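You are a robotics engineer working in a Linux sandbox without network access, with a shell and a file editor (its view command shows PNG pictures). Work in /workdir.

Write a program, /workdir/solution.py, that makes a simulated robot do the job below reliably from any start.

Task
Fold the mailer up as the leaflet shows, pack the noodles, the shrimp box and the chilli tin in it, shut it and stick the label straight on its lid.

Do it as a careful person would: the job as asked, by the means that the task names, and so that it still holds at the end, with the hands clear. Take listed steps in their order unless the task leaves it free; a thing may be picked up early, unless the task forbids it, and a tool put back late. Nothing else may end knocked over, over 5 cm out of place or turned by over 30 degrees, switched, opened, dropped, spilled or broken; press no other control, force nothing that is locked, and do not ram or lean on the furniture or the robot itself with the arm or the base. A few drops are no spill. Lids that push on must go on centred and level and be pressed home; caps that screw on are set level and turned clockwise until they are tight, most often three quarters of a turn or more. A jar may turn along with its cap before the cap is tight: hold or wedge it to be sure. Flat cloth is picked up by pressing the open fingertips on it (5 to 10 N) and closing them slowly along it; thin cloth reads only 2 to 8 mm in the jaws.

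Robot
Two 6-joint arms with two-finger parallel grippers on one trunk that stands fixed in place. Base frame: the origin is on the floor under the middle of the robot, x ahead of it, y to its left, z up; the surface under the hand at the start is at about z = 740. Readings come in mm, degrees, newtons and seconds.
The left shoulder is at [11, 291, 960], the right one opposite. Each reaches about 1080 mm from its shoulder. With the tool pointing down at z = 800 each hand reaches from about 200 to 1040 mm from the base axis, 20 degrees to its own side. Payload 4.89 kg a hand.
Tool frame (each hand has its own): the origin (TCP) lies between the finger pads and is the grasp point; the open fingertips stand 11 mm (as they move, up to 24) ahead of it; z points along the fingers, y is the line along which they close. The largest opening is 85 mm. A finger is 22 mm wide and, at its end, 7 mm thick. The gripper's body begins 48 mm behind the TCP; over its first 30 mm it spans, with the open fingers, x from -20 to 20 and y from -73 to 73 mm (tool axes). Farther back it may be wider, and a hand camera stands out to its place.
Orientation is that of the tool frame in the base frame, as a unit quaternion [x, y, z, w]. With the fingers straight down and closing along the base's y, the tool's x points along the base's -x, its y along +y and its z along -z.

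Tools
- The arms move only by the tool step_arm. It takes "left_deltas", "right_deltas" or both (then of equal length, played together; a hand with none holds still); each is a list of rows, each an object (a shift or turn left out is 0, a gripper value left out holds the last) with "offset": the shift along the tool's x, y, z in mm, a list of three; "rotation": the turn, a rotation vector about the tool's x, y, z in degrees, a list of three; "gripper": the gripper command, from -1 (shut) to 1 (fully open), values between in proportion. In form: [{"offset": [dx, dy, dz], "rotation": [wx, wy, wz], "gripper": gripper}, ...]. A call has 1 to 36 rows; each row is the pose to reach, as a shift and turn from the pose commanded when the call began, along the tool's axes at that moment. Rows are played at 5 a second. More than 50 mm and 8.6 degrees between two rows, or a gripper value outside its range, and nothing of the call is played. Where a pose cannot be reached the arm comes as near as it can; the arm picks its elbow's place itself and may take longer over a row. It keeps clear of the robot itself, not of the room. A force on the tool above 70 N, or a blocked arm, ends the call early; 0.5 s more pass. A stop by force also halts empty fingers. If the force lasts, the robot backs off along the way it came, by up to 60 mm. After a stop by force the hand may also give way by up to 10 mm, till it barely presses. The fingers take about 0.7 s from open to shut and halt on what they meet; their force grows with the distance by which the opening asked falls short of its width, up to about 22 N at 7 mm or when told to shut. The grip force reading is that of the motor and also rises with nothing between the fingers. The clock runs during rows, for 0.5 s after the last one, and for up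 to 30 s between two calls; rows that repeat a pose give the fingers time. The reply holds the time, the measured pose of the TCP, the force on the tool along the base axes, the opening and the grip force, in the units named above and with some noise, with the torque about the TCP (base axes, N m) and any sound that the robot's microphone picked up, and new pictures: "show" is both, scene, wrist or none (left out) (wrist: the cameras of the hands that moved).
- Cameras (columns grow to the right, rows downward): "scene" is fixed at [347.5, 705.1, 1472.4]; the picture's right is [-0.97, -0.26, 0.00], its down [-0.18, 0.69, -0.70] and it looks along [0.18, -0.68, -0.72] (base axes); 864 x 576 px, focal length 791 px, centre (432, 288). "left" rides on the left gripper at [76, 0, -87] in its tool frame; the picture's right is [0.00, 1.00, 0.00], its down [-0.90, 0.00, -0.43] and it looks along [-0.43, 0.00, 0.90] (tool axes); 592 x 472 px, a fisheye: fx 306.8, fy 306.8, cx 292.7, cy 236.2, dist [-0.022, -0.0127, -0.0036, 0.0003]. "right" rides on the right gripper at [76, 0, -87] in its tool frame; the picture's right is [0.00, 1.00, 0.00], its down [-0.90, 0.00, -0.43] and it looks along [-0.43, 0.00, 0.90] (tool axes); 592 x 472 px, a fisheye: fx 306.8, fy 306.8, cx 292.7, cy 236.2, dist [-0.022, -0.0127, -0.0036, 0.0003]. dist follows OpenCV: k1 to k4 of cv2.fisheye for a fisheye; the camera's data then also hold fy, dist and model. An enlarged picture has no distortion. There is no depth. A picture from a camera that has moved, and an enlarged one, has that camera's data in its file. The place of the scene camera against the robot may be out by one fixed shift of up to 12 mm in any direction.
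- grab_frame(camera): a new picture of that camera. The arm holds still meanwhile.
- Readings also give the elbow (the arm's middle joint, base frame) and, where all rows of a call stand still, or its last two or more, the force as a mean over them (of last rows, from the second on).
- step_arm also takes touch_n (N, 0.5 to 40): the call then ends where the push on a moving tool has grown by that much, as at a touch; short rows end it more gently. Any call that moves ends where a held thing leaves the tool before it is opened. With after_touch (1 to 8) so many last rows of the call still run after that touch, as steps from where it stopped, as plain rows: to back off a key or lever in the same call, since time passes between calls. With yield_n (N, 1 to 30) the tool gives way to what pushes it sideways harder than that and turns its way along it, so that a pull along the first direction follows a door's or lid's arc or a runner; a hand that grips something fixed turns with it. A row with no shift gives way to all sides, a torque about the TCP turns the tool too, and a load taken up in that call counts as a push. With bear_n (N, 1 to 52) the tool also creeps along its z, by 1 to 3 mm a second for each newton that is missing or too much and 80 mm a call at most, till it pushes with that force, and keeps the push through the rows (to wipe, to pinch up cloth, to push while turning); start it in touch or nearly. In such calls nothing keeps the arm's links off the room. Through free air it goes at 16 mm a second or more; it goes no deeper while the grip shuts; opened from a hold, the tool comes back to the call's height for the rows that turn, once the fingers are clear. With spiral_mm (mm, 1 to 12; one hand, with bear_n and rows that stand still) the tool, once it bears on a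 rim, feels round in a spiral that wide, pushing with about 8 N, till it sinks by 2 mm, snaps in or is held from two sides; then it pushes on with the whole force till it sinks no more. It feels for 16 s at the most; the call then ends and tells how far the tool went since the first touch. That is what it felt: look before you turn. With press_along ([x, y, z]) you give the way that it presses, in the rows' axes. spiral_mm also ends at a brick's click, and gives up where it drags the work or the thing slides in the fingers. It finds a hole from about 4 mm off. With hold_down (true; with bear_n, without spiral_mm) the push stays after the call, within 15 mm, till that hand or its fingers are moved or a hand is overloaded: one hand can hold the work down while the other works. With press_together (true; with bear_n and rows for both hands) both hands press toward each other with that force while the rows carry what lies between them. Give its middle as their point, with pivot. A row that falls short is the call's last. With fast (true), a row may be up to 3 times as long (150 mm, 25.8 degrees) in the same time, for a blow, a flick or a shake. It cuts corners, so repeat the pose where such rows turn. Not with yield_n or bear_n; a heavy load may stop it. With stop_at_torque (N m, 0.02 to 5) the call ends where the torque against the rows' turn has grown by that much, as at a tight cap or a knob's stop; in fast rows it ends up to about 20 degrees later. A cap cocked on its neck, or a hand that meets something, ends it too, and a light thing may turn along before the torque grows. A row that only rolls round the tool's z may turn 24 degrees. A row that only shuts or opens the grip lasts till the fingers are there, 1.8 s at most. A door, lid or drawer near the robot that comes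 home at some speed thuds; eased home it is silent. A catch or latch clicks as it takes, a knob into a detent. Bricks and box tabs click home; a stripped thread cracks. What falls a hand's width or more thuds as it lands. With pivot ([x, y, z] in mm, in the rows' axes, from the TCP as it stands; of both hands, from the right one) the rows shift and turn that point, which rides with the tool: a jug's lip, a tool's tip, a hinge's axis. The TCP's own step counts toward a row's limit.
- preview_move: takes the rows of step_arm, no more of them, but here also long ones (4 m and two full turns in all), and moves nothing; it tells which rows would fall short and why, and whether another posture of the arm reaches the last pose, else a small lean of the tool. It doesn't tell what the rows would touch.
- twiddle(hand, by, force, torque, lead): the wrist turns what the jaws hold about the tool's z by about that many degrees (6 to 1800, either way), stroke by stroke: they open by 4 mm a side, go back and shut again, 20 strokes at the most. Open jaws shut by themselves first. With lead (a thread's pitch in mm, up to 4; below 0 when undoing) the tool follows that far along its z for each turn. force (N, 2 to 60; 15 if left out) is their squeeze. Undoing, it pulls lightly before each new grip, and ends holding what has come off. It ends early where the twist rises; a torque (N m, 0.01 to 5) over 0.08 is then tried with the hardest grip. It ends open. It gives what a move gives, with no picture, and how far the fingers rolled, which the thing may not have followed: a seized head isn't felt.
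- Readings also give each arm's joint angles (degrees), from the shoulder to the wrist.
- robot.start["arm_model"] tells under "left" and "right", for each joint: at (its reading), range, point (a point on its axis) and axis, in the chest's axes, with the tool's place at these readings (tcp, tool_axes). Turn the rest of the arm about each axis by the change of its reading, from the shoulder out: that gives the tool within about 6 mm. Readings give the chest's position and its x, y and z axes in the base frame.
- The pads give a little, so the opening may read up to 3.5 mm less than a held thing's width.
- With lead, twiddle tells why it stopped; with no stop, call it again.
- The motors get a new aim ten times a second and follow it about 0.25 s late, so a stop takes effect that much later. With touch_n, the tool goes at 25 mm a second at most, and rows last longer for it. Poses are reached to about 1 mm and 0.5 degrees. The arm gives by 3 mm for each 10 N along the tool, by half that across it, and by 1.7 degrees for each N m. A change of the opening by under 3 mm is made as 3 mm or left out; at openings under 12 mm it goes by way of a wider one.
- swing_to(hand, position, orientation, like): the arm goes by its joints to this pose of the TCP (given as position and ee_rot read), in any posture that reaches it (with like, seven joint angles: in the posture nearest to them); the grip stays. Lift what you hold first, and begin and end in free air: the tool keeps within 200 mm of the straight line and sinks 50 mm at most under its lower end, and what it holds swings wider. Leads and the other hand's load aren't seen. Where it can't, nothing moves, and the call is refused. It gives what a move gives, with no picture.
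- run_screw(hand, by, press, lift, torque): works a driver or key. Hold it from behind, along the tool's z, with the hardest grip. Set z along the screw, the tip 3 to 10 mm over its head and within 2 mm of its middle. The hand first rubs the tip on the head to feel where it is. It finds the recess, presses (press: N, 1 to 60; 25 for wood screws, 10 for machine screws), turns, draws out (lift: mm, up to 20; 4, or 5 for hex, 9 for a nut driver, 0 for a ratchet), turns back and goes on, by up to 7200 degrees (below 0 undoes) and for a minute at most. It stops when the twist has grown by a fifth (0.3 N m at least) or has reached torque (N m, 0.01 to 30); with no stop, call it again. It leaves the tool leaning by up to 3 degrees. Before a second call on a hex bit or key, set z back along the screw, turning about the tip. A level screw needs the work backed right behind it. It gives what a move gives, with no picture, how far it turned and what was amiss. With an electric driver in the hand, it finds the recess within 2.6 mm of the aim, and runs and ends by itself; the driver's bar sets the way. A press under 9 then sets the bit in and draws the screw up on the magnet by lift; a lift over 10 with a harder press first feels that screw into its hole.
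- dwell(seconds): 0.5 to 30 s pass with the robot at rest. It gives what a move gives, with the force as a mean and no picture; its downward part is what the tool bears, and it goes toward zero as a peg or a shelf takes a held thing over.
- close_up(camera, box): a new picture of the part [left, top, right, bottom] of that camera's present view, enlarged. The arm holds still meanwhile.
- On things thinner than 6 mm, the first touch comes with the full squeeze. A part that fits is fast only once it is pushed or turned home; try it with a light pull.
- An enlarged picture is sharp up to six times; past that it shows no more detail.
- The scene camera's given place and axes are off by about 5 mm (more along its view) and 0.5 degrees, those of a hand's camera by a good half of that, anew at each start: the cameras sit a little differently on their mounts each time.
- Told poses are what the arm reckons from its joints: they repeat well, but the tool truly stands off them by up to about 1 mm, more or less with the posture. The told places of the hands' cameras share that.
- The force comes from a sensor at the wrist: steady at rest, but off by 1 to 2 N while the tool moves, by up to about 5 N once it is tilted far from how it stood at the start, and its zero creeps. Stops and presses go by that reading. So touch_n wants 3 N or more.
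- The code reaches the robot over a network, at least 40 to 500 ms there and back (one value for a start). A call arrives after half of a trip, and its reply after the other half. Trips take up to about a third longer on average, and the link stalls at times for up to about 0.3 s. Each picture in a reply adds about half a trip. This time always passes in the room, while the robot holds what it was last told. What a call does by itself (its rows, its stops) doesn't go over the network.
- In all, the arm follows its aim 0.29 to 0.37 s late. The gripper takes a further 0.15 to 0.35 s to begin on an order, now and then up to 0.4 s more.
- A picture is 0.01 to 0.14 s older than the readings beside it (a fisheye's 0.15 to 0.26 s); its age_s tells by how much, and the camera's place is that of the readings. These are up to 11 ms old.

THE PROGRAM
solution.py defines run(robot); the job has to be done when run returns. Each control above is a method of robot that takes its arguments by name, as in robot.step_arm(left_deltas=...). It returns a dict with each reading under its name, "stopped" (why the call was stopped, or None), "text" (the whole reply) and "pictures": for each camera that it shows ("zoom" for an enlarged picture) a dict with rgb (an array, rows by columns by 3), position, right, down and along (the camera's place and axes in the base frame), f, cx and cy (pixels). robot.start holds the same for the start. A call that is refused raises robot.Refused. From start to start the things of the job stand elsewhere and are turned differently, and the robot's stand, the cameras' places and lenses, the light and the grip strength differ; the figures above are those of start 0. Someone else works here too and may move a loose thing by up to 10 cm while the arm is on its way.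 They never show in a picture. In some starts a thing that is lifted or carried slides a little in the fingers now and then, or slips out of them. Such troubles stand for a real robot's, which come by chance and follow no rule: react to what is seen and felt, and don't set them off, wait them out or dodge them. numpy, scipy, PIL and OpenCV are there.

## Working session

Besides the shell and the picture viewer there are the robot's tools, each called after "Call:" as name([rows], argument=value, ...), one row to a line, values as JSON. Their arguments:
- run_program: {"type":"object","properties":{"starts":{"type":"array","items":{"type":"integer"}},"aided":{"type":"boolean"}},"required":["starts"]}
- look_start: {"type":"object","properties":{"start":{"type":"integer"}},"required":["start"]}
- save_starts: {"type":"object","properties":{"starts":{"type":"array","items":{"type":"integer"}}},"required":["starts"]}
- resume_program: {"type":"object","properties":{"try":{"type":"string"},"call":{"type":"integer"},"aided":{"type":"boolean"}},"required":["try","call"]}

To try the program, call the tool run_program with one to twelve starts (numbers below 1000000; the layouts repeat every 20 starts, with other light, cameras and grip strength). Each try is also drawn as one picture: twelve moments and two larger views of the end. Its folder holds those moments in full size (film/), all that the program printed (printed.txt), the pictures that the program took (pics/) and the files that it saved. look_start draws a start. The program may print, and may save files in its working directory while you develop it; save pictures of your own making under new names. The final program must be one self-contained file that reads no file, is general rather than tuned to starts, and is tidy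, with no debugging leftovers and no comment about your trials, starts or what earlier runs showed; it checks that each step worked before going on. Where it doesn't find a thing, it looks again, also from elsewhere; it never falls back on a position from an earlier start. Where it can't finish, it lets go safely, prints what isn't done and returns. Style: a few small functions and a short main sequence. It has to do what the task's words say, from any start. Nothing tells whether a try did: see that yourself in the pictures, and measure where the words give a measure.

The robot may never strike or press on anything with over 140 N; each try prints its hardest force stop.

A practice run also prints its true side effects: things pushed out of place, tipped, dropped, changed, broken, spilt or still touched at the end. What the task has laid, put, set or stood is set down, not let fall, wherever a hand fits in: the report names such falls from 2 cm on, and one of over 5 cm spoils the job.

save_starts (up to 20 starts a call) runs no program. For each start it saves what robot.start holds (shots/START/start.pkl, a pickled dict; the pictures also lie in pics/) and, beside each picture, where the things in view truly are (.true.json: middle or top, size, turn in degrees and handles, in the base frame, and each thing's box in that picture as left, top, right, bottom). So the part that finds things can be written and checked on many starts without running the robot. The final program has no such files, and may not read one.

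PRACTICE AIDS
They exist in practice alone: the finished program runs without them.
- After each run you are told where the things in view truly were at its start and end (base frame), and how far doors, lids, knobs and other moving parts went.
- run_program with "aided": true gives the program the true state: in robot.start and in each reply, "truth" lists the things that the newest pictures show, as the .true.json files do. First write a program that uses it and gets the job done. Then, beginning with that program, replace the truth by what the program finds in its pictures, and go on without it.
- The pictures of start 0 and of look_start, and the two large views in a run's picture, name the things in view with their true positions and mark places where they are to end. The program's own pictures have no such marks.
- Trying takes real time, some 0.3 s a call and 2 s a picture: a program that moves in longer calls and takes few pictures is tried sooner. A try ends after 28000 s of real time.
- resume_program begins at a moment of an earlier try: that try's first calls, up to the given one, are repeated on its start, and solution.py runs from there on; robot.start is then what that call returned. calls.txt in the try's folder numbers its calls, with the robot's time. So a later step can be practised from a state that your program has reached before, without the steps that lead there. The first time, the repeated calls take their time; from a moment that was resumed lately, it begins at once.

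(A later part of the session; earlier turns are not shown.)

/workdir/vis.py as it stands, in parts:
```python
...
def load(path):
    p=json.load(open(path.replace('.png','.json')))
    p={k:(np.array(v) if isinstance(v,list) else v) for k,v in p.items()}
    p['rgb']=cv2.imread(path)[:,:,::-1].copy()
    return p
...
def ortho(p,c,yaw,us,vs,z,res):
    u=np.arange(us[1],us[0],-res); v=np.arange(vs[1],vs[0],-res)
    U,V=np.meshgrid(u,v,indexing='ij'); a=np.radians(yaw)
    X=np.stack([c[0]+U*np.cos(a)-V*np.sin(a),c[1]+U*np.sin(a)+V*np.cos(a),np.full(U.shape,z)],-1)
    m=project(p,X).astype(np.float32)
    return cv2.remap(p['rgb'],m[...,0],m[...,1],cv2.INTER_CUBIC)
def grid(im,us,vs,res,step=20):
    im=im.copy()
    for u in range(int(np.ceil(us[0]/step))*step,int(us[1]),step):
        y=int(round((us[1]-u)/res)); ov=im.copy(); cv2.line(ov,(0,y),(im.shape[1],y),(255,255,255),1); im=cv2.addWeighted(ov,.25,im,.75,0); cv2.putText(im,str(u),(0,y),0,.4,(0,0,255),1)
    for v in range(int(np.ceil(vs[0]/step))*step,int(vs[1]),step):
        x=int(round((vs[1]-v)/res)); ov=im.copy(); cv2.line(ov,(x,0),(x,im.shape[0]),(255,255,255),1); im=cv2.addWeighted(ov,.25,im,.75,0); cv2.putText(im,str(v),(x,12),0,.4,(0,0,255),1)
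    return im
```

```bash
cd /workdir && ls && cat lib0.py common.py model.py exp.py && cat runs/016_start0/calls.txt | tail -40
```

```text
__pycache__
common.py
exp.py
kin.py
lib0.py
mk.sh
model.py
pics
runs
shots
solution.py
start0
tmp
vis.py
import json
import numpy as np
import cv2
from scipy.spatial.transform import Rotation as Rot, Slerp
np.set_printoptions(precision=1, suppress=True, linewidth=200)

def unit(v):
    v = np.asarray(v, float)
    return v / np.linalg.norm(v)

def rot(axis, deg):
    return Rot.from_rotvec(unit(axis) * np.radians(deg)).as_matrix()

X, Y, Z = np.eye(3)

def pose(p, R):
    T = np.eye(4); T[:3, :3] = R; T[:3, 3] = p
    return T

def axes(z, x):
    z = unit(z); x = unit(np.asarray(x, float) - z * np.dot(x, z))
    return np.column_stack([x, np.cross(z, x), z])

def blend(A, B, s):
    w = Rot.from_matrix(A[:3, :3].T @ B[:3, :3]).as_rotvec()
    return pose(A[:3, 3] + s * (B[:3, 3] - A[:3, 3]), A[:3, :3] @ Rot.from_rotvec(w * s).as_matrix())

def gap(A, B):
    return np.linalg.norm(A[:3, 3] - B[:3, 3]), np.degrees(Rot.from_matrix(A[:3, :3].T @ B[:3, :3]).magnitude())

DOWN = np.diag([-1.0, 1.0, -1.0])

def split(h, T):
    "Lean (a rotation vector) and heading of a hand, the heading within the wrist's range."
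    w = np.cross(-Z, T[:3, 2]); n = np.linalg.norm(w)
    w = w / max(n, 1e-9) * np.arctan2(n, -T[2, 2])
    H = Rot.from_rotvec(-w).as_matrix() @ T[:3, :3] @ DOWN
    wrist = T[:3, 3] - 242 * T[:3, 2]; side = 1 if h == 'left' else -1
    d = wrist[:2] - [60, 420 * side]
    arm = np.arctan2(d[1], d[0]) + side * np.arcsin(min(1, 130 / np.linalg.norm(d)))
    return w, arm + (np.arctan2(H[1, 0], H[0, 0]) - arm + np.pi) % (2 * np.pi) - np.pi

def way(h, A, B, n=8):
    (w0, a0), (w1, a1) = split(h, A), split(h, B)
    return [pose(A[:3, 3] + s * (B[:3, 3] - A[:3, 3]), Rot.from_rotvec(w0 + s * (w1 - w0)).as_matrix() @ rot(Z, np.degrees(a0 + s * (a1 - a0))) @ DOWN) for s in np.arange(1, n + 1) / n]

class Bot:
    def fly(s, left=None, right=None, **kw):
        g = {h: T for h, T in (('left', left), ('right', right)) if T is not None}
        n = max(max(int(gap(s.cmd[h], T)[0] / 44) + 1, int((gap(s.cmd[h], T)[1] + 2 * max(0, np.degrees(abs(split(h, T)[1] - split(h, s.cmd[h])[1])) - 180)) / 7.5) + 1) for h, T in g.items())
        return s.move(**{h: way(h, s.cmd[h], T, n) for h, T in g.items()}, **kw)
    def __init__(s, robot):
        s.r = robot; s.truth = {}; s.cmd = {}; s.last = {}
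        s.note(robot.start)
        if 'left_position' not in s.last: s.note(robot.dwell(seconds=0.5))
        s.loose = set()
        for h in ('left', 'right'): s.loose.add(h); s.sync(h)
    def sync(s, h):
        T = s.at(h); f = s.force(h)
        if np.linalg.norm(f) < 3: s.loose.discard(h)
        else: T[:3, 3] -= 0.15 * f + 0.15 * T[:3, 2] * (T[:3, 2] @ f)
        s.cmd[h] = T
    def note(s, r):
        s.last.update(r)
        for t in r.get('truth', []) or []: s.truth[t['name']] = t
        return r
    def at(s, h):
        return pose(s.last[h + '_position'], Rot.from_quat(s.last[h + '_ee_rot']).as_matrix())
    def force(s, h): return np.array(s.last[h + '_contact_force'])
    def move(s, left=None, right=None, step=45, turn=8, grip=None, hold=0, **kw):
        paths = {h: (p if isinstance(p, list) else [p]) for h, p in (('left', left), ('right', right)) if p is not None}
        n = max(len(p) for p in paths.values())
        for h in paths: paths[h] = [s.cmd[h]] + paths[h] + [paths[h][-1]] * (n - len(paths[h]))
        rows = {h: [] for h in paths}
        for i in range(n):
            k = max(max(int(np.ceil(d / step - 1e-6)), int(np.ceil(a / turn - 1e-6)), 1) for d, a in (gap(p[i], p[i + 1]) for p in paths.values()))
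            for h, p in paths.items(): rows[h] += [blend(p[i], p[i + 1], (j + 1) / k) for j in range(k)]
        for h in rows: rows[h] += [rows[h][-1]] * hold
        total = len(next(iter(rows.values())))
        for a in range(0, total, 36):
            args = {}
            for h in rows:
                inv = np.linalg.inv(s.cmd[h]); out = []
                for T in rows[h][a:a + 36]:
                    D = inv @ T
                    row = {'offset': D[:3, 3].tolist(), 'rotation': np.degrees(Rot.from_matrix(D[:3, :3]).as_rotvec()).tolist()}
                    g = grip.get(h) if isinstance(grip, dict) else grip
                    if g is not None: row['gripper'] = float(np.clip(g / 42.5 - 1, -1, 1))
                    out.append(row)
                args[h + '_deltas'] = out
            r = s.note(s.r.step_arm(**args, **kw))
            for h in rows:
                s.cmd[h] = rows[h][a:a + 36][-1]
                if r['stopped'] or 'bear_n' in kw or 'yield_n' in kw or 'out of reach' in r['text']: s.loose.add(h)
                if h in s.loose: s.sync(h)
            if 'out of reach' in r['text']: raise RuntimeError([l for l in r['text'].split('\n') if 'out of reach' in l or 'angles' in l or 'position' in l])
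            if r['stopped']:
                print('  stopped:', r['stopped'][:90]) if 'as was asked' not in r['stopped'] else None; break
        return r
    def go(s, h, p, **kw): return s.move(**{h: p}, **kw)
    def swing(s, h, T):
        r = s.note(s.r.swing_to(hand=h, position=T[:3, 3].tolist(), orientation=Rot.from_matrix(T[:3, :3]).as_quat().tolist()))
        s.cmd[h] = T if gap(T, s.at(h))[0] < 3 else s.at(h)
        return r
    def look(s, cam): return s.note(s.r.grab_frame(camera=cam))['pictures'][cam]
    def zoom(s, cam, box): return s.note(s.r.close_up(camera=cam, box=box))['pictures']['zoom']
    def wait(s, t=0.5): return s.note(s.r.dwell(seconds=t))
    def angles(s, *keys):
        return {n[7:]: t['now'] for n, t in s.truth.items() if 'now' in t and (abs(t['now']) > 0.5 if not keys else any(k in n for k in keys))}
def frame(c,yaw): return pose([c[0],c[1],740.0],rot(Z,yaw))
def tip(B,p,zdir,xdir,off=(0,0,24)):
    R=axes(zdir,xdir); return B@pose(np.asarray(p,float)-R@np.asarray(off,float),R)
def lean(dirn,deg):
    "finger direction with the wrist leaning toward dirn"
    a=np.radians(deg); return -Z*np.cos(a)-unit(dirn)*np.sin(a)
def inb(B,b,h,off=(0,0,24)): return (np.linalg.inv(B)@b.at(h)@np.r_[off,1])[:3]
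def fb(B,b,h): return B[:3,:3].T@b.force(h)
def tr(b):
    m=b.truth['mailer']; return m['centre'],m['yaw'],m['tilt'],b.angles()
def press(b,h,n,hold=8,**kw):
    R=b.cmd[h][:3,:3]
    return b.move(**{h:b.cmd[h]},hold=hold,bear_n=n,press_along=(R.T@-Z).tolist(),**kw)
def shift(T,d): return pose(T[:3,3]+np.asarray(d,float),T[:3,:3])
def arc(th,L,rho,lam):
    "leading vertex (out, up) from hinge for a finger leaning lam outward"
    t=np.radians(th); d=np.array([np.cos(t),np.sin(t)]); n=np.array([np.sin(t),-np.cos(t)])
    if th>=90-lam: return rho*d+1.5*n+[0,1.5]
    l=np.radians(lam); return L*d+1.5*n+[0,1.5]-(L-rho)*np.array([np.sin(l),np.cos(l)])
# name: (parent, hinge point, outward direction, outline in the flat blank)
def mirror(pts): return list(pts) + [(u, -v) for u, v in reversed(pts)]
PANELS = {
    'base': (None, (0, 0), (1, 0), mirror([(-61.3, 98.2), (61.3, 98.2)])),
    'front wall': ('base', (-61.3, 0), (-1, 0), mirror([(-61.3, 95), (-134.5, 95), (-134.5, 11), (-127, 8), (-124, 3)])),
    'back wall': ('base', (61.3, 0), (1, 0), mirror([(61.3, 95), (134.5, 95)])),
    'lid': ('back wall', (134.5, 0), (1, 0), mirror([(134.5, 87), (254.5, 87)])),
    'tuck flap': ('lid', (254.5, 0), (1, 0), mirror([(254.5, 83), (300, 83), (312, 79), (319, 70), (321.5, 60)])),
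}
EAR = [(65, 95), (64.5, 150), (67.5, 153), (117, 153), (130, 128), (132.5, 95)]
for side, s in (('left', 1), ('right', -1)):
    for name, parent, v, outline in (
            ('front ear', 'front wall', 95, [(-a, b) for a, b in EAR]),
            ('back ear', 'back wall', 95, EAR),
            ('lid wing', 'lid', 87, [(139, 87), (140.5, 100), (147, 115), (158, 127), (173, 140), (190, 152), (226, 152), (249, 87)]),
            ('outer wall', 'base', 98.2, [(-63, 98.2), (-63, 171.3), (63, 171.3), (63, 98.2)]),
            ('wall top', side + ' outer wall', 171.3, [(-59.5, 171.3), (-59.5, 178.3), (59.5, 178.3), (59.5, 171.3)]),
            ('inner wall', side + ' wall top', 178.3, [(-59, 178.3), (-55.5, 250), (55.5, 250), (59, 178.3)])):
        PANELS[side + ' ' + name] = (parent, (0, s * v), (0, s), [(a, s * b) for a, b in outline])

def placed(name, angles):
    "Carries a point of the flat blank (z = 0 in mid card) to the box frame."
    parent, at, out, _ = PANELS[name]
    if parent is None: return pose([0, 0, 1.5], np.eye(3))
    R = rot(np.cross([*out, 0], Z), angles.get(name, 0)); p = np.array([*at, 0.0])
    return placed(parent, angles) @ pose(p - R @ p, R)

def apply(T, pts): return np.asarray(pts, float) @ T[:3, :3].T + T[:3, 3]

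def against(name, angles, spot, R, edge=None, clear=0.0):
    """Pose in the box frame of a shut hand, turned as R, whose tip lies behind a panel at a spot.
    Where the fingers point away from the panel, they reach round the given point of its edge."""
    P = placed(name, angles); n = P[:3, 2]; f = R[:, 2]
    p = apply(P, [*spot, -1.5])
    if edge is not None and f @ n < 0:
        E = apply(P, [*edge, -1.5]); along = unit(np.cross(n, p - E))
        inward = unit(f - (f @ along) * along)
        p, n = E + np.linalg.norm(p - E) * inward, np.cross(inward, along)
    x, y, z = np.abs(n @ R)
    reach = max(11 * x + 6.5 * y, 7 * x + 12.5 * y - 7 * z)
    return pose(p - (reach + clear) * n - 24 * f, R)

def leaning(toward, deg, camera):
    return axes(lean(toward, deg), camera)

def true_box(b, cams=('scene',)):
    b.truth = {}
    for c in cams: b.look(c)
    m = b.truth['mailer']; yaw = m['yaw'] + 90; c = np.array(m['centre'][:2])
    A = [(0, 0)]; W = [c]
    for n, t in b.truth.items():
        if n[7:] in PANELS and 'pivot' in t and (PANELS[n[7:]][0] == 'base' or n.endswith('top') and abs(b.truth.get(n.replace('wall top', 'outer wall'), {'now': 9})['now']) < 2):
            A.append(PANELS[n[7:]][1]); W.append(t['pivot'][:2])
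    A = np.array(A, float); W = np.array(W)
    if len(A) > 2:
        a = (A - A.mean(0)) @ [1, 1j]; w = (W - W.mean(0)) @ [1, 1j]
        yaw = np.degrees(np.angle((w * a.conj()).sum())); c = W.mean(0) - rot(Z, yaw)[:2, :2] @ A.mean(0)
    print('box', c, round(yaw, 1), 'tilt', m['tilt'], b.angles())
    return frame(c, yaw)

def hold(b, h, B, spot, R, opening, force=20):
    off = (0, 0, np.interp(opening, [0, 20, 40, 60, 85], [24, 24, 23, 19, 11]))
    at = lambda w: B @ pose(np.array([*spot, w]) - R @ off, R)
    b.fly(**{h: at(110)}, grip=opening)
    b.go(h, at(20)); b.go(h, at(0), touch_n=4, step=3)
    press(b, h, force, hold_down=True)

def rise(b, h, d=100): b.go(h, shift(b.cmd[h], (0, 0, d)))

def reach_of(opening): return np.interp(opening, [0, 20, 40, 60, 85], [24, 24, 23, 19, 11])

def pinch_front(b, h, B, v, angle, tilt=0):
    "Takes the front wall from above."
    s = 1 if h == 'left' else -1
    P = placed('front wall', {'front wall': angle}); down = P[:3, 0]
    R = axes(rot(P[:3, 2], s * tilt) @ down, s * Y)
    G = B @ pose(apply(P, [-134.5 + 32, v, 0]) - 24 * R[:, 2], R)
    b.fly(**{h: shift(G, -70 * G[:3, 2])}, grip=36)
    b.go(h, G, step=25)
    b.go(h, G, grip=0, hold=3)
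    print('pinch', b.last[h + '_grip_width'], b.force(h))
    return G

def let_go(b, h, opening=30, d=70):
    b.go(h, b.cmd[h], grip=opening, hold=2)
    b.go(h, shift(b.cmd[h], -d * b.cmd[h][:3, 2]))

def turned(B, at, axis, deg):
    R = rot(axis, deg); p = np.array(at, float)
    return B @ pose(p - R @ p, R) @ np.linalg.inv(B)

def mix(R0, R1, s): return blend(pose([0, 0, 0], R0), pose([0, 0, 0], R1), np.clip(s, 0, 1))[:3, :3]
def run(robot):
    b=Bot(robot); rise(b,'left',120)
    B=true_box(b,('left','scene')); fw=b.angles()['front wall']
    hold(b,'left',B,(100,30),leaning(X+Y,25,X+Y),0,20)
    G=pinch_front(b,'right',B,-40,fw)
    g=np.linalg.inv(B)@G; hinge=np.array([-61.3,0,1.5])
    def up(t):
        return B@shift(g,apply(turned(np.eye(4),(61.3,0,1.5),Y,t),hinge)-hinge)
    for t in (10,20,30,42):
        b.move(right=[up(t-5),up(t)],hold=3); print(t,fb(B,b,'right'),fb(B,b,'left'))
    b.look('scene'); print(b.angles(),b.truth['mailer'])
    b.move(right=[up(t) for t in (38,34,30,26)]); b.move(left=shift(b.cmd["left"],(0,0,120))); b.move(right=[up(t) for t in range(25,-1,-5)],hold=2); print(fb(B,b,"right")); let_go(b,"right")
    B=true_box(b,('left','scene')); a0=b.angles()['back wall']
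    hold(b,'right',B,(0,-215),leaning(-Y,8,-Y),85,25)
    R0=leaning(Y,55,-Y); R1=leaning(X+Y,35,-Y)
    def P(t,R,spot,c=0): return B@against('tuck flap',{'back wall':t},spot,R,(spot[0],83),c)
    S=P(a0-3,R0,(285,65))
    b.fly(left=shift(S,B[:3,:3]@[0,45,120]),grip=0); b.move(left=[shift(S,B[:3,:3]@[0,45,10]),S],step=20)
    b.move(left=[P(t,R0,(285,65)) for t in np.arange(a0,100,5)],hold=3); print(fb(B,b,'left')); b.look('scene'); print(b.angles())
    path=[P(100+25*s,mix(R0,R1,s),(285,65-15*s)) for s in np.linspace(0,1,8)]
    path+=[P(125+7*s,R1,(285-168*s,50-60*s)) for s in np.linspace(0,1,8)]
    b.move(left=path,hold=3); print(fb(B,b,'left')); b.look('scene'); print(b.angles())
    for t in (140,146,152):
        b.move(left=P(t,R1,(117,-10)),hold=3,step=4); print(t,fb(B,b,'left')); b.look('scene'); print(b.angles())
    b.move(left=[P(t,mix(R1,leaning(X+Y*.5,55,-Y),(150-t)/40),(117,-10)) for t in range(150,79,-5)])
    b.move(left=shift(b.cmd['left'],B[:3,:3]@[60,40,80])); rise(b,'right',120)
    true_box(b,('left','right','scene'))
1 3.6 s step_arm
2 4.9 s step_arm
3 7.3 s step_arm
4 10.0 s step_arm
5 12.3 s step_arm
6 13.6 s step_arm
7 13.9 s grab_frame
8 14.3 s grab_frame
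9 18.1 s step_arm
10 19.4 s step_arm
11 21.5 s step_arm
12 24.2 s step_arm
13 29.9 s step_arm
14 31.4 s step_arm
15 34.1 s step_arm
16 40.4 s step_arm
17 42.0 s step_arm
18 42.4 s grab_frame
19 44.2 s step_arm
20 44.5 s grab_frame
21 46.3 s step_arm
22 46.6 s grab_frame
23 48.5 s step_arm
24 48.7 s grab_frame
25 50.5 s step_arm
26 50.8 s grab_frame
27 53.8 s step_arm
28 55.3 s step_arm
29 55.6 s grab_frame
30 56.1 s grab_frame
```

Call:
resume_program(try="016_start0", call=28, aided=true)

```text
start 0: the program ran to its end; ended at 136 s after 44 calls; force stops 0; side effects: none; picture: runs/017_start0/film.png
truly, at the start (base frame, mm): mailer middle [443.0, -2.0, 741.0], turned -93.0 degrees; noodles middle [568.0, -365.0, 758.0], turned -83.0 degrees; mailer inside top [447.0, -2.0, 743.0], turned -93.0 degrees; shrimp box middle [480.0, -368.0, 758.0], turned -88.0 degrees; chilli tin middle [393.0, -381.0, 758.0], turned -85.0 degrees; label middle [519.0, 289.0, 815.0], turned -57.0 degrees; mailer left lid wing middle [644.0, 101.0, 741.0], turned to 0.0 degrees (shut 90.0, open 0.0); mailer lid middle [637.0, -14.0, 741.0], turned to -0.0 degrees (shut 90.0, open 0.0); mailer tuck flap middle [730.0, -19.0, 741.0], turned to -0.0 degrees (shut 90.0, open 0.0); mailer left back ear middle [547.0, 115.0, 741.0], turned to 0.0 degrees (shut 90.0, open 0.0); mailer back wall middle [541.0, -8.0, 741.0], turned to -0.0 degrees (shut 90.0, open 0.0); mailer right lid wing middle [630.0, -128.0, 741.0], turned to 0.0 degrees (shut 90.0, open 0.0); goods board middle [480.0, -373.0, 745.0], turned -85.0 degrees; mailer right back ear middle [532.0, -130.0, 741.0], turned to 0.0 degrees (shut 90.0, open 0.0); mailer left outer wall middle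 [451.0, 133.0, 741.0], turned to 0.0 degrees (shut 90.0, open 0.0); mailer left wall top middle [453.0, 172.0, 741.0], turned to 0.0 degrees (shut 90.0, open 0.0)
truly, at the end (base frame, mm): mailer middle [407.0, -4.0, 741.0], turned -92.0 degrees; noodles middle [568.0, -365.0, 758.0], turned -83.0 degrees; mailer inside top [411.0, -4.0, 743.0], turned -92.0 degrees; shrimp box middle [480.0, -368.0, 758.0], turned -88.0 degrees; chilli tin middle [393.0, -381.0, 758.0], turned -85.0 degrees; label middle [519.0, 289.0, 815.0], turned -57.0 degrees; mailer lid middle [489.0, -6.0, 873.0], turned to 1.0 degrees (shut 90.0, open 0.0); mailer tuck flap middle [502.0, -7.0, 965.0], turned to 0.6 degrees (shut 90.0, open 0.0); mailer left lid wing middle [493.0, 108.0, 873.0], turned to 0.2 degrees (shut 90.0, open 0.0); mailer right inner wall middle [400.0, -218.0, 742.0], turned to 0.2 degrees (shut 90.0, open 0.0); mailer right lid wing middle [485.0, -121.0, 873.0], turned to 0.0 degrees (shut 90.0, open 0.0); mailer right wall top middle [402.0, -179.0, 742.0], turned to -0.2 degrees (shut 90.0, open 0.0); mailer right back ear middle [473.0, -128.0, 776.0], turned to -5.1 degrees (shut 90.0, open 0.0); mailer right outer wall middle [403.0, -139.0, 742.0], turned to 0.0 degrees (shut 90.0, open 0.0); mailer back wall middle [475.0, -6.0, 778.0], turned to 80.7 degrees (shut 90.0, open 0.0); mailer right front ear middle [329.0, -123.0, 775.0], turned to -17.2 degrees (shut 90.0, open 0.0)
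truly, parts that move: mailer left lid wing turns from 90 (shut) to 0 (open) degrees: 0 at the start, 0 to 0.2 on the way, 0.2 at the end; mailer lid turns from 90 (shut) to 0 (open) degrees: -0 at the start, -0.2 to 9.4 on the way, 1 at the end; mailer tuck flap turns from 90 (shut) to 0 (open) degrees: -0 at the start, -0 to 0.6 on the way, 0.6 at the end; mailer left back ear turns from 90 (shut) to 0 (open) degrees: 0 at the start, -16.8 to 0.1 on the way, -5.1 at the end; mailer back wall turns from 90 (shut) to 0 (open) degrees: -0 at the start, -0 to 144.3 on the way, 80.7 at the end; mailer right lid wing turns from 90 (shut) to 0 (open) degrees: 0 at the start, 0 to 0 on the way, 0 at the end; mailer right back ear turns from 90 (shut) to 0 (open) degrees: 0 at the start, -16.8 to 0 on the way, -5.1 at the end; mailer left outer wall turns from 90 (shut) to 0 (open) degrees: 0 at the start, 0 to 1.4 on the way, 0.5 at the end
box [409.2  -4. ] -2.0 tilt 3 {'back wall': 2.6, 'front wall': 86.6, 'right front ear': -17.2, 'left front ear': -17.2}
pinch 2.8 [ 1.1  0.9 -0.1]
10 [ 2.3  0.7 -2.2] [-6.   1.1 19.5]
20 [ 3.2  0.9 -4.3] [-5.8  1.1 19.8]
30 [ 2.7  0.4 -5. ] [-3.8  1.9 19.3]
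42 [ 1.8  0.7 -5.8] [-4.3  1.7 20.5]
{'back wall': 39.3, 'front wall': 44.5, 'right front ear': -17.2, 'left outer wall': 0.6, 'left front ear': -17.2, 'lid': 2.8} {'name': 'mailer', 'centre': [425.0, -5.0, 786.0], 'size': [196.0, 123.0, 3.0], 'yaw': -92.0, 'tilt': 42, 'foot_top_z': [744.0, 828.0]}
[0.4 0.3 0.3]
box [410.2  -4. ] -2.0 tilt 13 {'front wall': 81.7, 'right front ear': -17.2, 'back wall': 12.9, 'left front ear': -17.2}
[-0.4  1.1  0.1]
{'front wall': 81.7, 'right front ear': -17.2, 'back wall': 12.7, 'right outer wall': 2.3, 'lid': 9.4, 'left front ear': -17.2, 'right wall top': 1.5, 'right inner wall': 1.3, 'right back ear': -1.0, 'tuck flap': 0.6}
[ 0.6 -0.6  1.3]
{'front wall': 81.7, 'right front ear': -17.2, 'back wall': 128.6, 'lid': 1.1, 'left front ear': -17.2, 'right back ear': -1.1, 'tuck flap': 0.6}
140 [ 2.4 -0.2  1.9]
{'front wall': 81.7, 'right front ear': -17.2, 'back wall': 135.9, 'left back ear': -1.9, 'lid': 1.1, 'left front ear': -17.2, 'right back ear': -2.0, 'tuck flap': 0.6}
146 [ 3.3 -0.3  6.6]
{'front wall': 81.7, 'right front ear': -17.2, 'back wall': 140.2, 'left back ear': -7.6, 'lid': 1.0, 'left front ear': -17.2, 'right back ear': -7.6, 'tuck flap': 0.6}
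152 [ 6.4  0.4 10.4]
{'front wall': 81.7, 'right front ear': -17.2, 'back wall': 144.3, 'left back ear': -16.8, 'lid': 1.1, 'left front ear': -17.2, 'right back ear': -16.8, 'tuck flap': 0.6}
box [407.3  -3.9] -1.8 tilt 0 {'lid': 1.0, 'tuck flap': 0.6, 'right back ear': -5.1, 'back wall': 80.7, 'right front ear': -17.2}
```

View /workdir/start0/pics/000_scene.png

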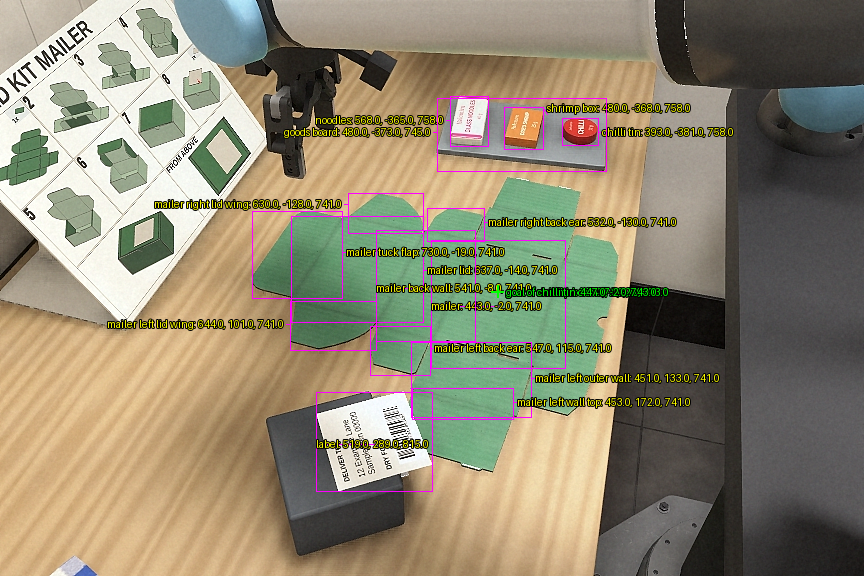

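View /workdir/runs/017_start0/film.png

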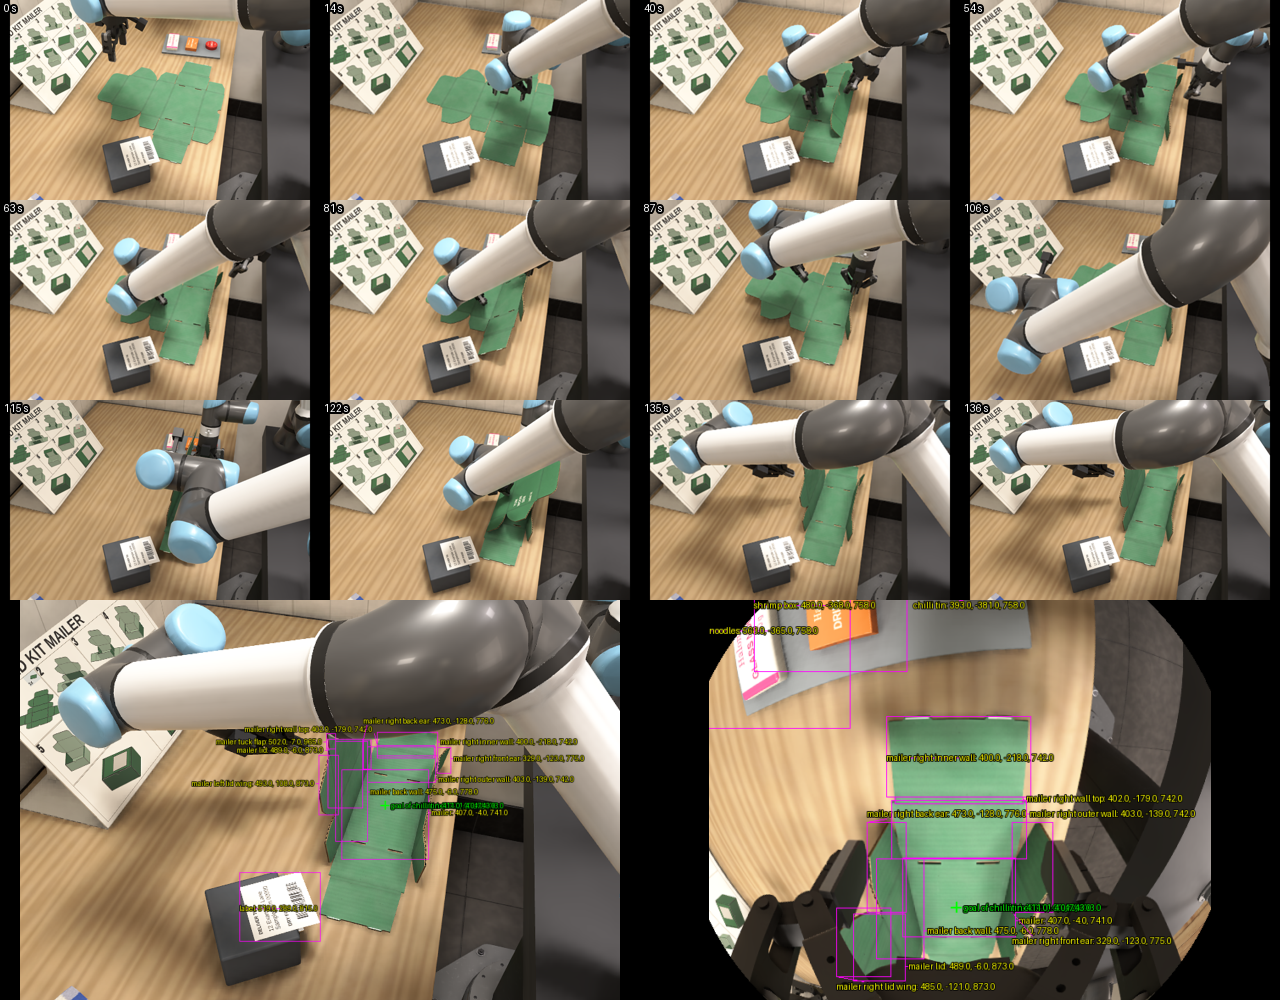

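```bash
cd /workdir && ls runs/017_start0/pics runs/017_start0/film && tail -20 runs/017_start0/calls.txt
```

```text
runs/017_start0/film:
00_0s.png
01_14s.png
02_40s.png
03_54s.png
04_63s.png
05_81s.png
06_87s.png
07_106s.png
08_115s.png
09_122s.png
10_135s.png
11_136s.png

runs/017_start0/pics:
038_left.json
038_left.png
039_scene.json
039_scene.png
055_scene.json
055_scene.png
062_left.json
062_left.png
063_scene.json
063_scene.png
074_scene.json
074_scene.png
076_scene.json
076_scene.png
078_scene.json
078_scene.png
080_scene.json
080_scene.png
082_scene.json
082_scene.png
087_left.json
087_left.png
088_right.json
088_right.png
089_scene.json
089_scene.png
53 96.5 s step_arm
54 99.2 s step_arm
55 106.5 s step_arm
56 109.2 s step_arm
57 114.3 s step_arm
58 114.6 s grab_frame
59 119.4 s step_arm
60 119.7 s grab_frame
61 122.0 s step_arm
62 122.2 s grab_frame
63 124.2 s step_arm
64 124.6 s grab_frame
65 126.6 s step_arm
66 126.9 s grab_frame
67 130.9 s step_arm
68 133.2 s step_arm
69 134.7 s step_arm
70 135.0 s grab_frame
71 135.4 s grab_frame
72 135.8 s grab_frame
```

```bash
cd /workdir && cat vis.py kin.py && python3 - <<'E'
import json,glob
seen={}
for s in range(20):
    T={}
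    for f in glob.glob(f'shots/{s}/pics/*.true.json'):
        d=json.load(open(f))
        for t in (d if isinstance(d,list) else d.get('things',d)):
            T[t['name']]=t
    if s==0: print([ (k) for k in T]); print(T.get('label'), T.get('label feeder'))
    print(s,{k[:7]:([int(x) for x in T[k].get('centre',T[k].get('top',[0,0]))[:2]],int(T[k].get('yaw',0))) for k in T if k in('mailer','label','goods board','label feeder','leaflet')})
E
```

```text
import numpy as np, cv2, json
def load(path):
    p=json.load(open(path.replace('.png','.json')))
    p={k:(np.array(v) if isinstance(v,list) else v) for k,v in p.items()}
    p['rgb']=cv2.imread(path)[:,:,::-1].copy()
    return p
def project(p,X):
    X=np.asarray(X,float); d=X-p['position']
    x,y,z=d@p['right'],d@p['down'],d@p['along']
    if p.get('model')=='fisheye':
        r=np.hypot(x,y)+1e-9; th=np.arctan2(r,z); k=p['dist']
        td=th*(1+k[0]*th**2+k[1]*th**4+k[2]*th**6+k[3]*th**8)
        return np.stack([p['cx']+p['f']*td*x/r,p['cy']+p['fy']*td*y/r],-1)
    z=np.where(z>1,z,1e-3)
    return np.stack([p['cx']+p['f']*x/z,p['cy']+p['f']*y/z],-1)
def ortho(p,c,yaw,us,vs,z,res):
    u=np.arange(us[1],us[0],-res); v=np.arange(vs[1],vs[0],-res)
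    U,V=np.meshgrid(u,v,indexing='ij'); a=np.radians(yaw)
    X=np.stack([c[0]+U*np.cos(a)-V*np.sin(a),c[1]+U*np.sin(a)+V*np.cos(a),np.full(U.shape,z)],-1)
    m=project(p,X).astype(np.float32)
    return cv2.remap(p['rgb'],m[...,0],m[...,1],cv2.INTER_CUBIC)
def grid(im,us,vs,res,step=20):
    im=im.copy()
    for u in range(int(np.ceil(us[0]/step))*step,int(us[1]),step):
        y=int(round((us[1]-u)/res)); ov=im.copy(); cv2.line(ov,(0,y),(im.shape[1],y),(255,255,255),1); im=cv2.addWeighted(ov,.25,im,.75,0); cv2.putText(im,str(u),(0,y),0,.4,(0,0,255),1)
    for v in range(int(np.ceil(vs[0]/step))*step,int(vs[1]),step):
        x=int(round((vs[1]-v)/res)); ov=im.copy(); cv2.line(ov,(x,0),(x,im.shape[0]),(255,255,255),1); im=cv2.addWeighted(ov,.25,im,.75,0); cv2.putText(im,str(v),(x,12),0,.4,(0,0,255),1)
    return im
import pickle, numpy as np
from scipy.spatial.transform import Rotation as Rot
M=pickle.load(open('/workdir/shots/0/start.pkl','rb'))['arm_model']
IDX=[0,1,3,4,5,6]
def fk(h,q,full=False):
    m=M[h]; T=np.eye(4); pts=[]; axs=[]
    for i,a in zip(IDX,q):
        ax=np.array(m['axis'][i]); ax=ax/np.linalg.norm(ax); p=np.array(m['point'][i])+[0,0,960]
        pts.append(T[:3,:3]@p+T[:3,3]); axs.append(T[:3,:3]@ax)
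        R=Rot.from_rotvec(ax*np.radians(a-m['at'][i])).as_matrix(); D=np.eye(4); D[:3,:3]=R; D[:3,3]=p-R@p; T=T@D
    E=np.eye(4); E[:3,:3]=np.array(m['tool_axes']).T; E[:3,3]=np.array(m['tcp'])+[0,0,960]
    return (T@E,np.array(pts),np.array(axs)) if full else T@E
def ik(h,T,q=None):
    q=np.array([M[h]['at'][i] for i in IDX],float) if q is None else np.array(q,float)
    for it in range(200):
        E,P,A=fk(h,q,True)
        e=np.r_[(T[:3,3]-E[:3,3])/200,Rot.from_matrix(T[:3,:3]@E[:3,:3].T).as_rotvec()]
        if np.linalg.norm(e)<1e-4: break
        J=np.vstack([np.cross(A,E[:3,3]-P).T/200,A.T])
        d=np.degrees(np.linalg.solve(J.T@J+1e-3*np.eye(6),J.T@e)); q+=d*min(1,15/np.abs(d).max())
    q[5]=(q[5]+180)%360-180
    return q,np.linalg.norm(e)
def ok(h,q):
    r=np.array([M[h]['range'][i] for i in IDX]); return np.minimum(q-r[:,0],r[:,1]-q).min()
['mailer', 'noodles', 'mailer inside', 'shrimp box', 'chilli tin', 'label', 'mailer left lid wing', 'mailer lid', 'mailer tuck flap', 'mailer left back ear', 'mailer back wall', 'mailer right lid wing', 'goods board', 'mailer right back ear', 'mailer left outer wall', 'mailer left wall top']
{'name': 'label', 'centre': [519.0, 289.0, 815.0], 'size': [92.0, 92.0, 0.0], 'yaw': -57.0, 'tilt': 0, 'foot_top_z': [814.0, 816.0], 'box': [461, -3, 571, 147]} None
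0 {'mailer': ([443, -2], -93), 'label': ([519, 289], -57), 'goods b': ([480, -373], -85)}
1 {'mailer': ([505, 11], -70), 'label': ([640, 369], -105), 'goods b': ([612, -346], -66), 'label f': ([676, 359], -105)}
2 {'mailer': ([464, 38], -69), 'label': ([588, 420], -83), 'goods b': ([559, -339], -69)}
3 {'mailer': ([552, -32], -62), 'label': ([631, 338], -124), 'goods b': ([589, -380], -89), 'label f': ([662, 317], -124)}
4 {'mailer': ([413, 53], -96), 'label': ([548, 434], -58), 'label f': ([580, 454], -58), 'goods b': ([468, -287], -96)}
5 {'mailer': ([508, 64], -127), 'label': ([571, 423], -106), 'goods b': ([503, -300], -91), 'label f': ([607, 413], -106)}
6 {'mailer': ([609, 79], -61), 'label': ([587, 400], -109), 'goods b': ([556, -336], -82), 'label f': ([622, 389], -109)}
7 {'mailer': ([502, 59], -68), 'label': ([620, 395], -96), 'goods b': ([595, -328], -81)}
8 {'mailer': ([440, 51], -116), 'label': ([532, 468], -91), 'goods b': ([468, -292], -95)}
9 {'mailer': ([489, -84], -78), 'label': ([582, 297], -73), 'goods b': ([621, -429], -79)}
10 {'mailer': ([409, 30], -105), 'label': ([517, 367], -121), 'goods b': ([495, -353], -77), 'label f': ([549, 347], -121)}
11 {'mailer': ([585, 96], -91), 'label': ([664, 494], -110), 'goods b': ([659, -299], -87)}
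12 {'mailer': ([568, 31], -65), 'label': ([636, 401], -71), 'goods b': ([666, -350], -99)}
13 {'mailer': ([614, -86], -103), 'label': ([725, 303], -94), 'goods b': ([666, -403], -67)}
14 {'mailer': ([453, 35], -79), 'label': ([548, 468], -103), 'goods b': ([557, -295], -89)}
15 {'mailer': ([442, 99], -79), 'label': ([586, 450], -78), 'label f': ([622, 457], -78), 'goods b': ([561, -270], -88)}
16 {'mailer': ([559, 68], -120), 'label': ([574, 434], -97), 'goods b': ([554, -281], -90)}
17 {'mailer': ([415, 64], -91), 'label': ([458, 400], -91), 'label f': ([495, 399], -91)}
18 {'mailer': ([462, 116], -114), 'label': ([481, 462], -68), 'goods b': ([479, -302], -66)}
19 {'mailer': ([529, 116], -87), 'label': ([615, 493], -111), 'goods b': ([616, -282], -74), 'label f': ([649, 480], -111)}
```

```bash
cd /workdir && python3 - <<'E'
import numpy as np, cv2, vis
ims=[]
for s in range(20):
    p=vis.load(f'shots/{s}/pics/000_scene.png') if __import__('os').path.exists(f'shots/{s}/pics/000_scene.png') else None
    if p is None:
        import glob; p=vis.load(glob.glob(f'shots/{s}/pics/*scene.png')[0])
    im=vis.ortho(p,(0,0),0,(200,1150),(-550,620),740,3.2)
    im=vis.grid(im,(200,1150),(-550,620),3.2,200); cv2.putText(im,str(s),(10,40),0,1,(255,255,0),2); ims.append(im)
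cv2.imwrite('tmp/lay.png',np.vstack([np.hstack(ims[i:i+4]) for i in range(0,20,4)])[:,:,::-1])
E
```

```text
(no output)
```

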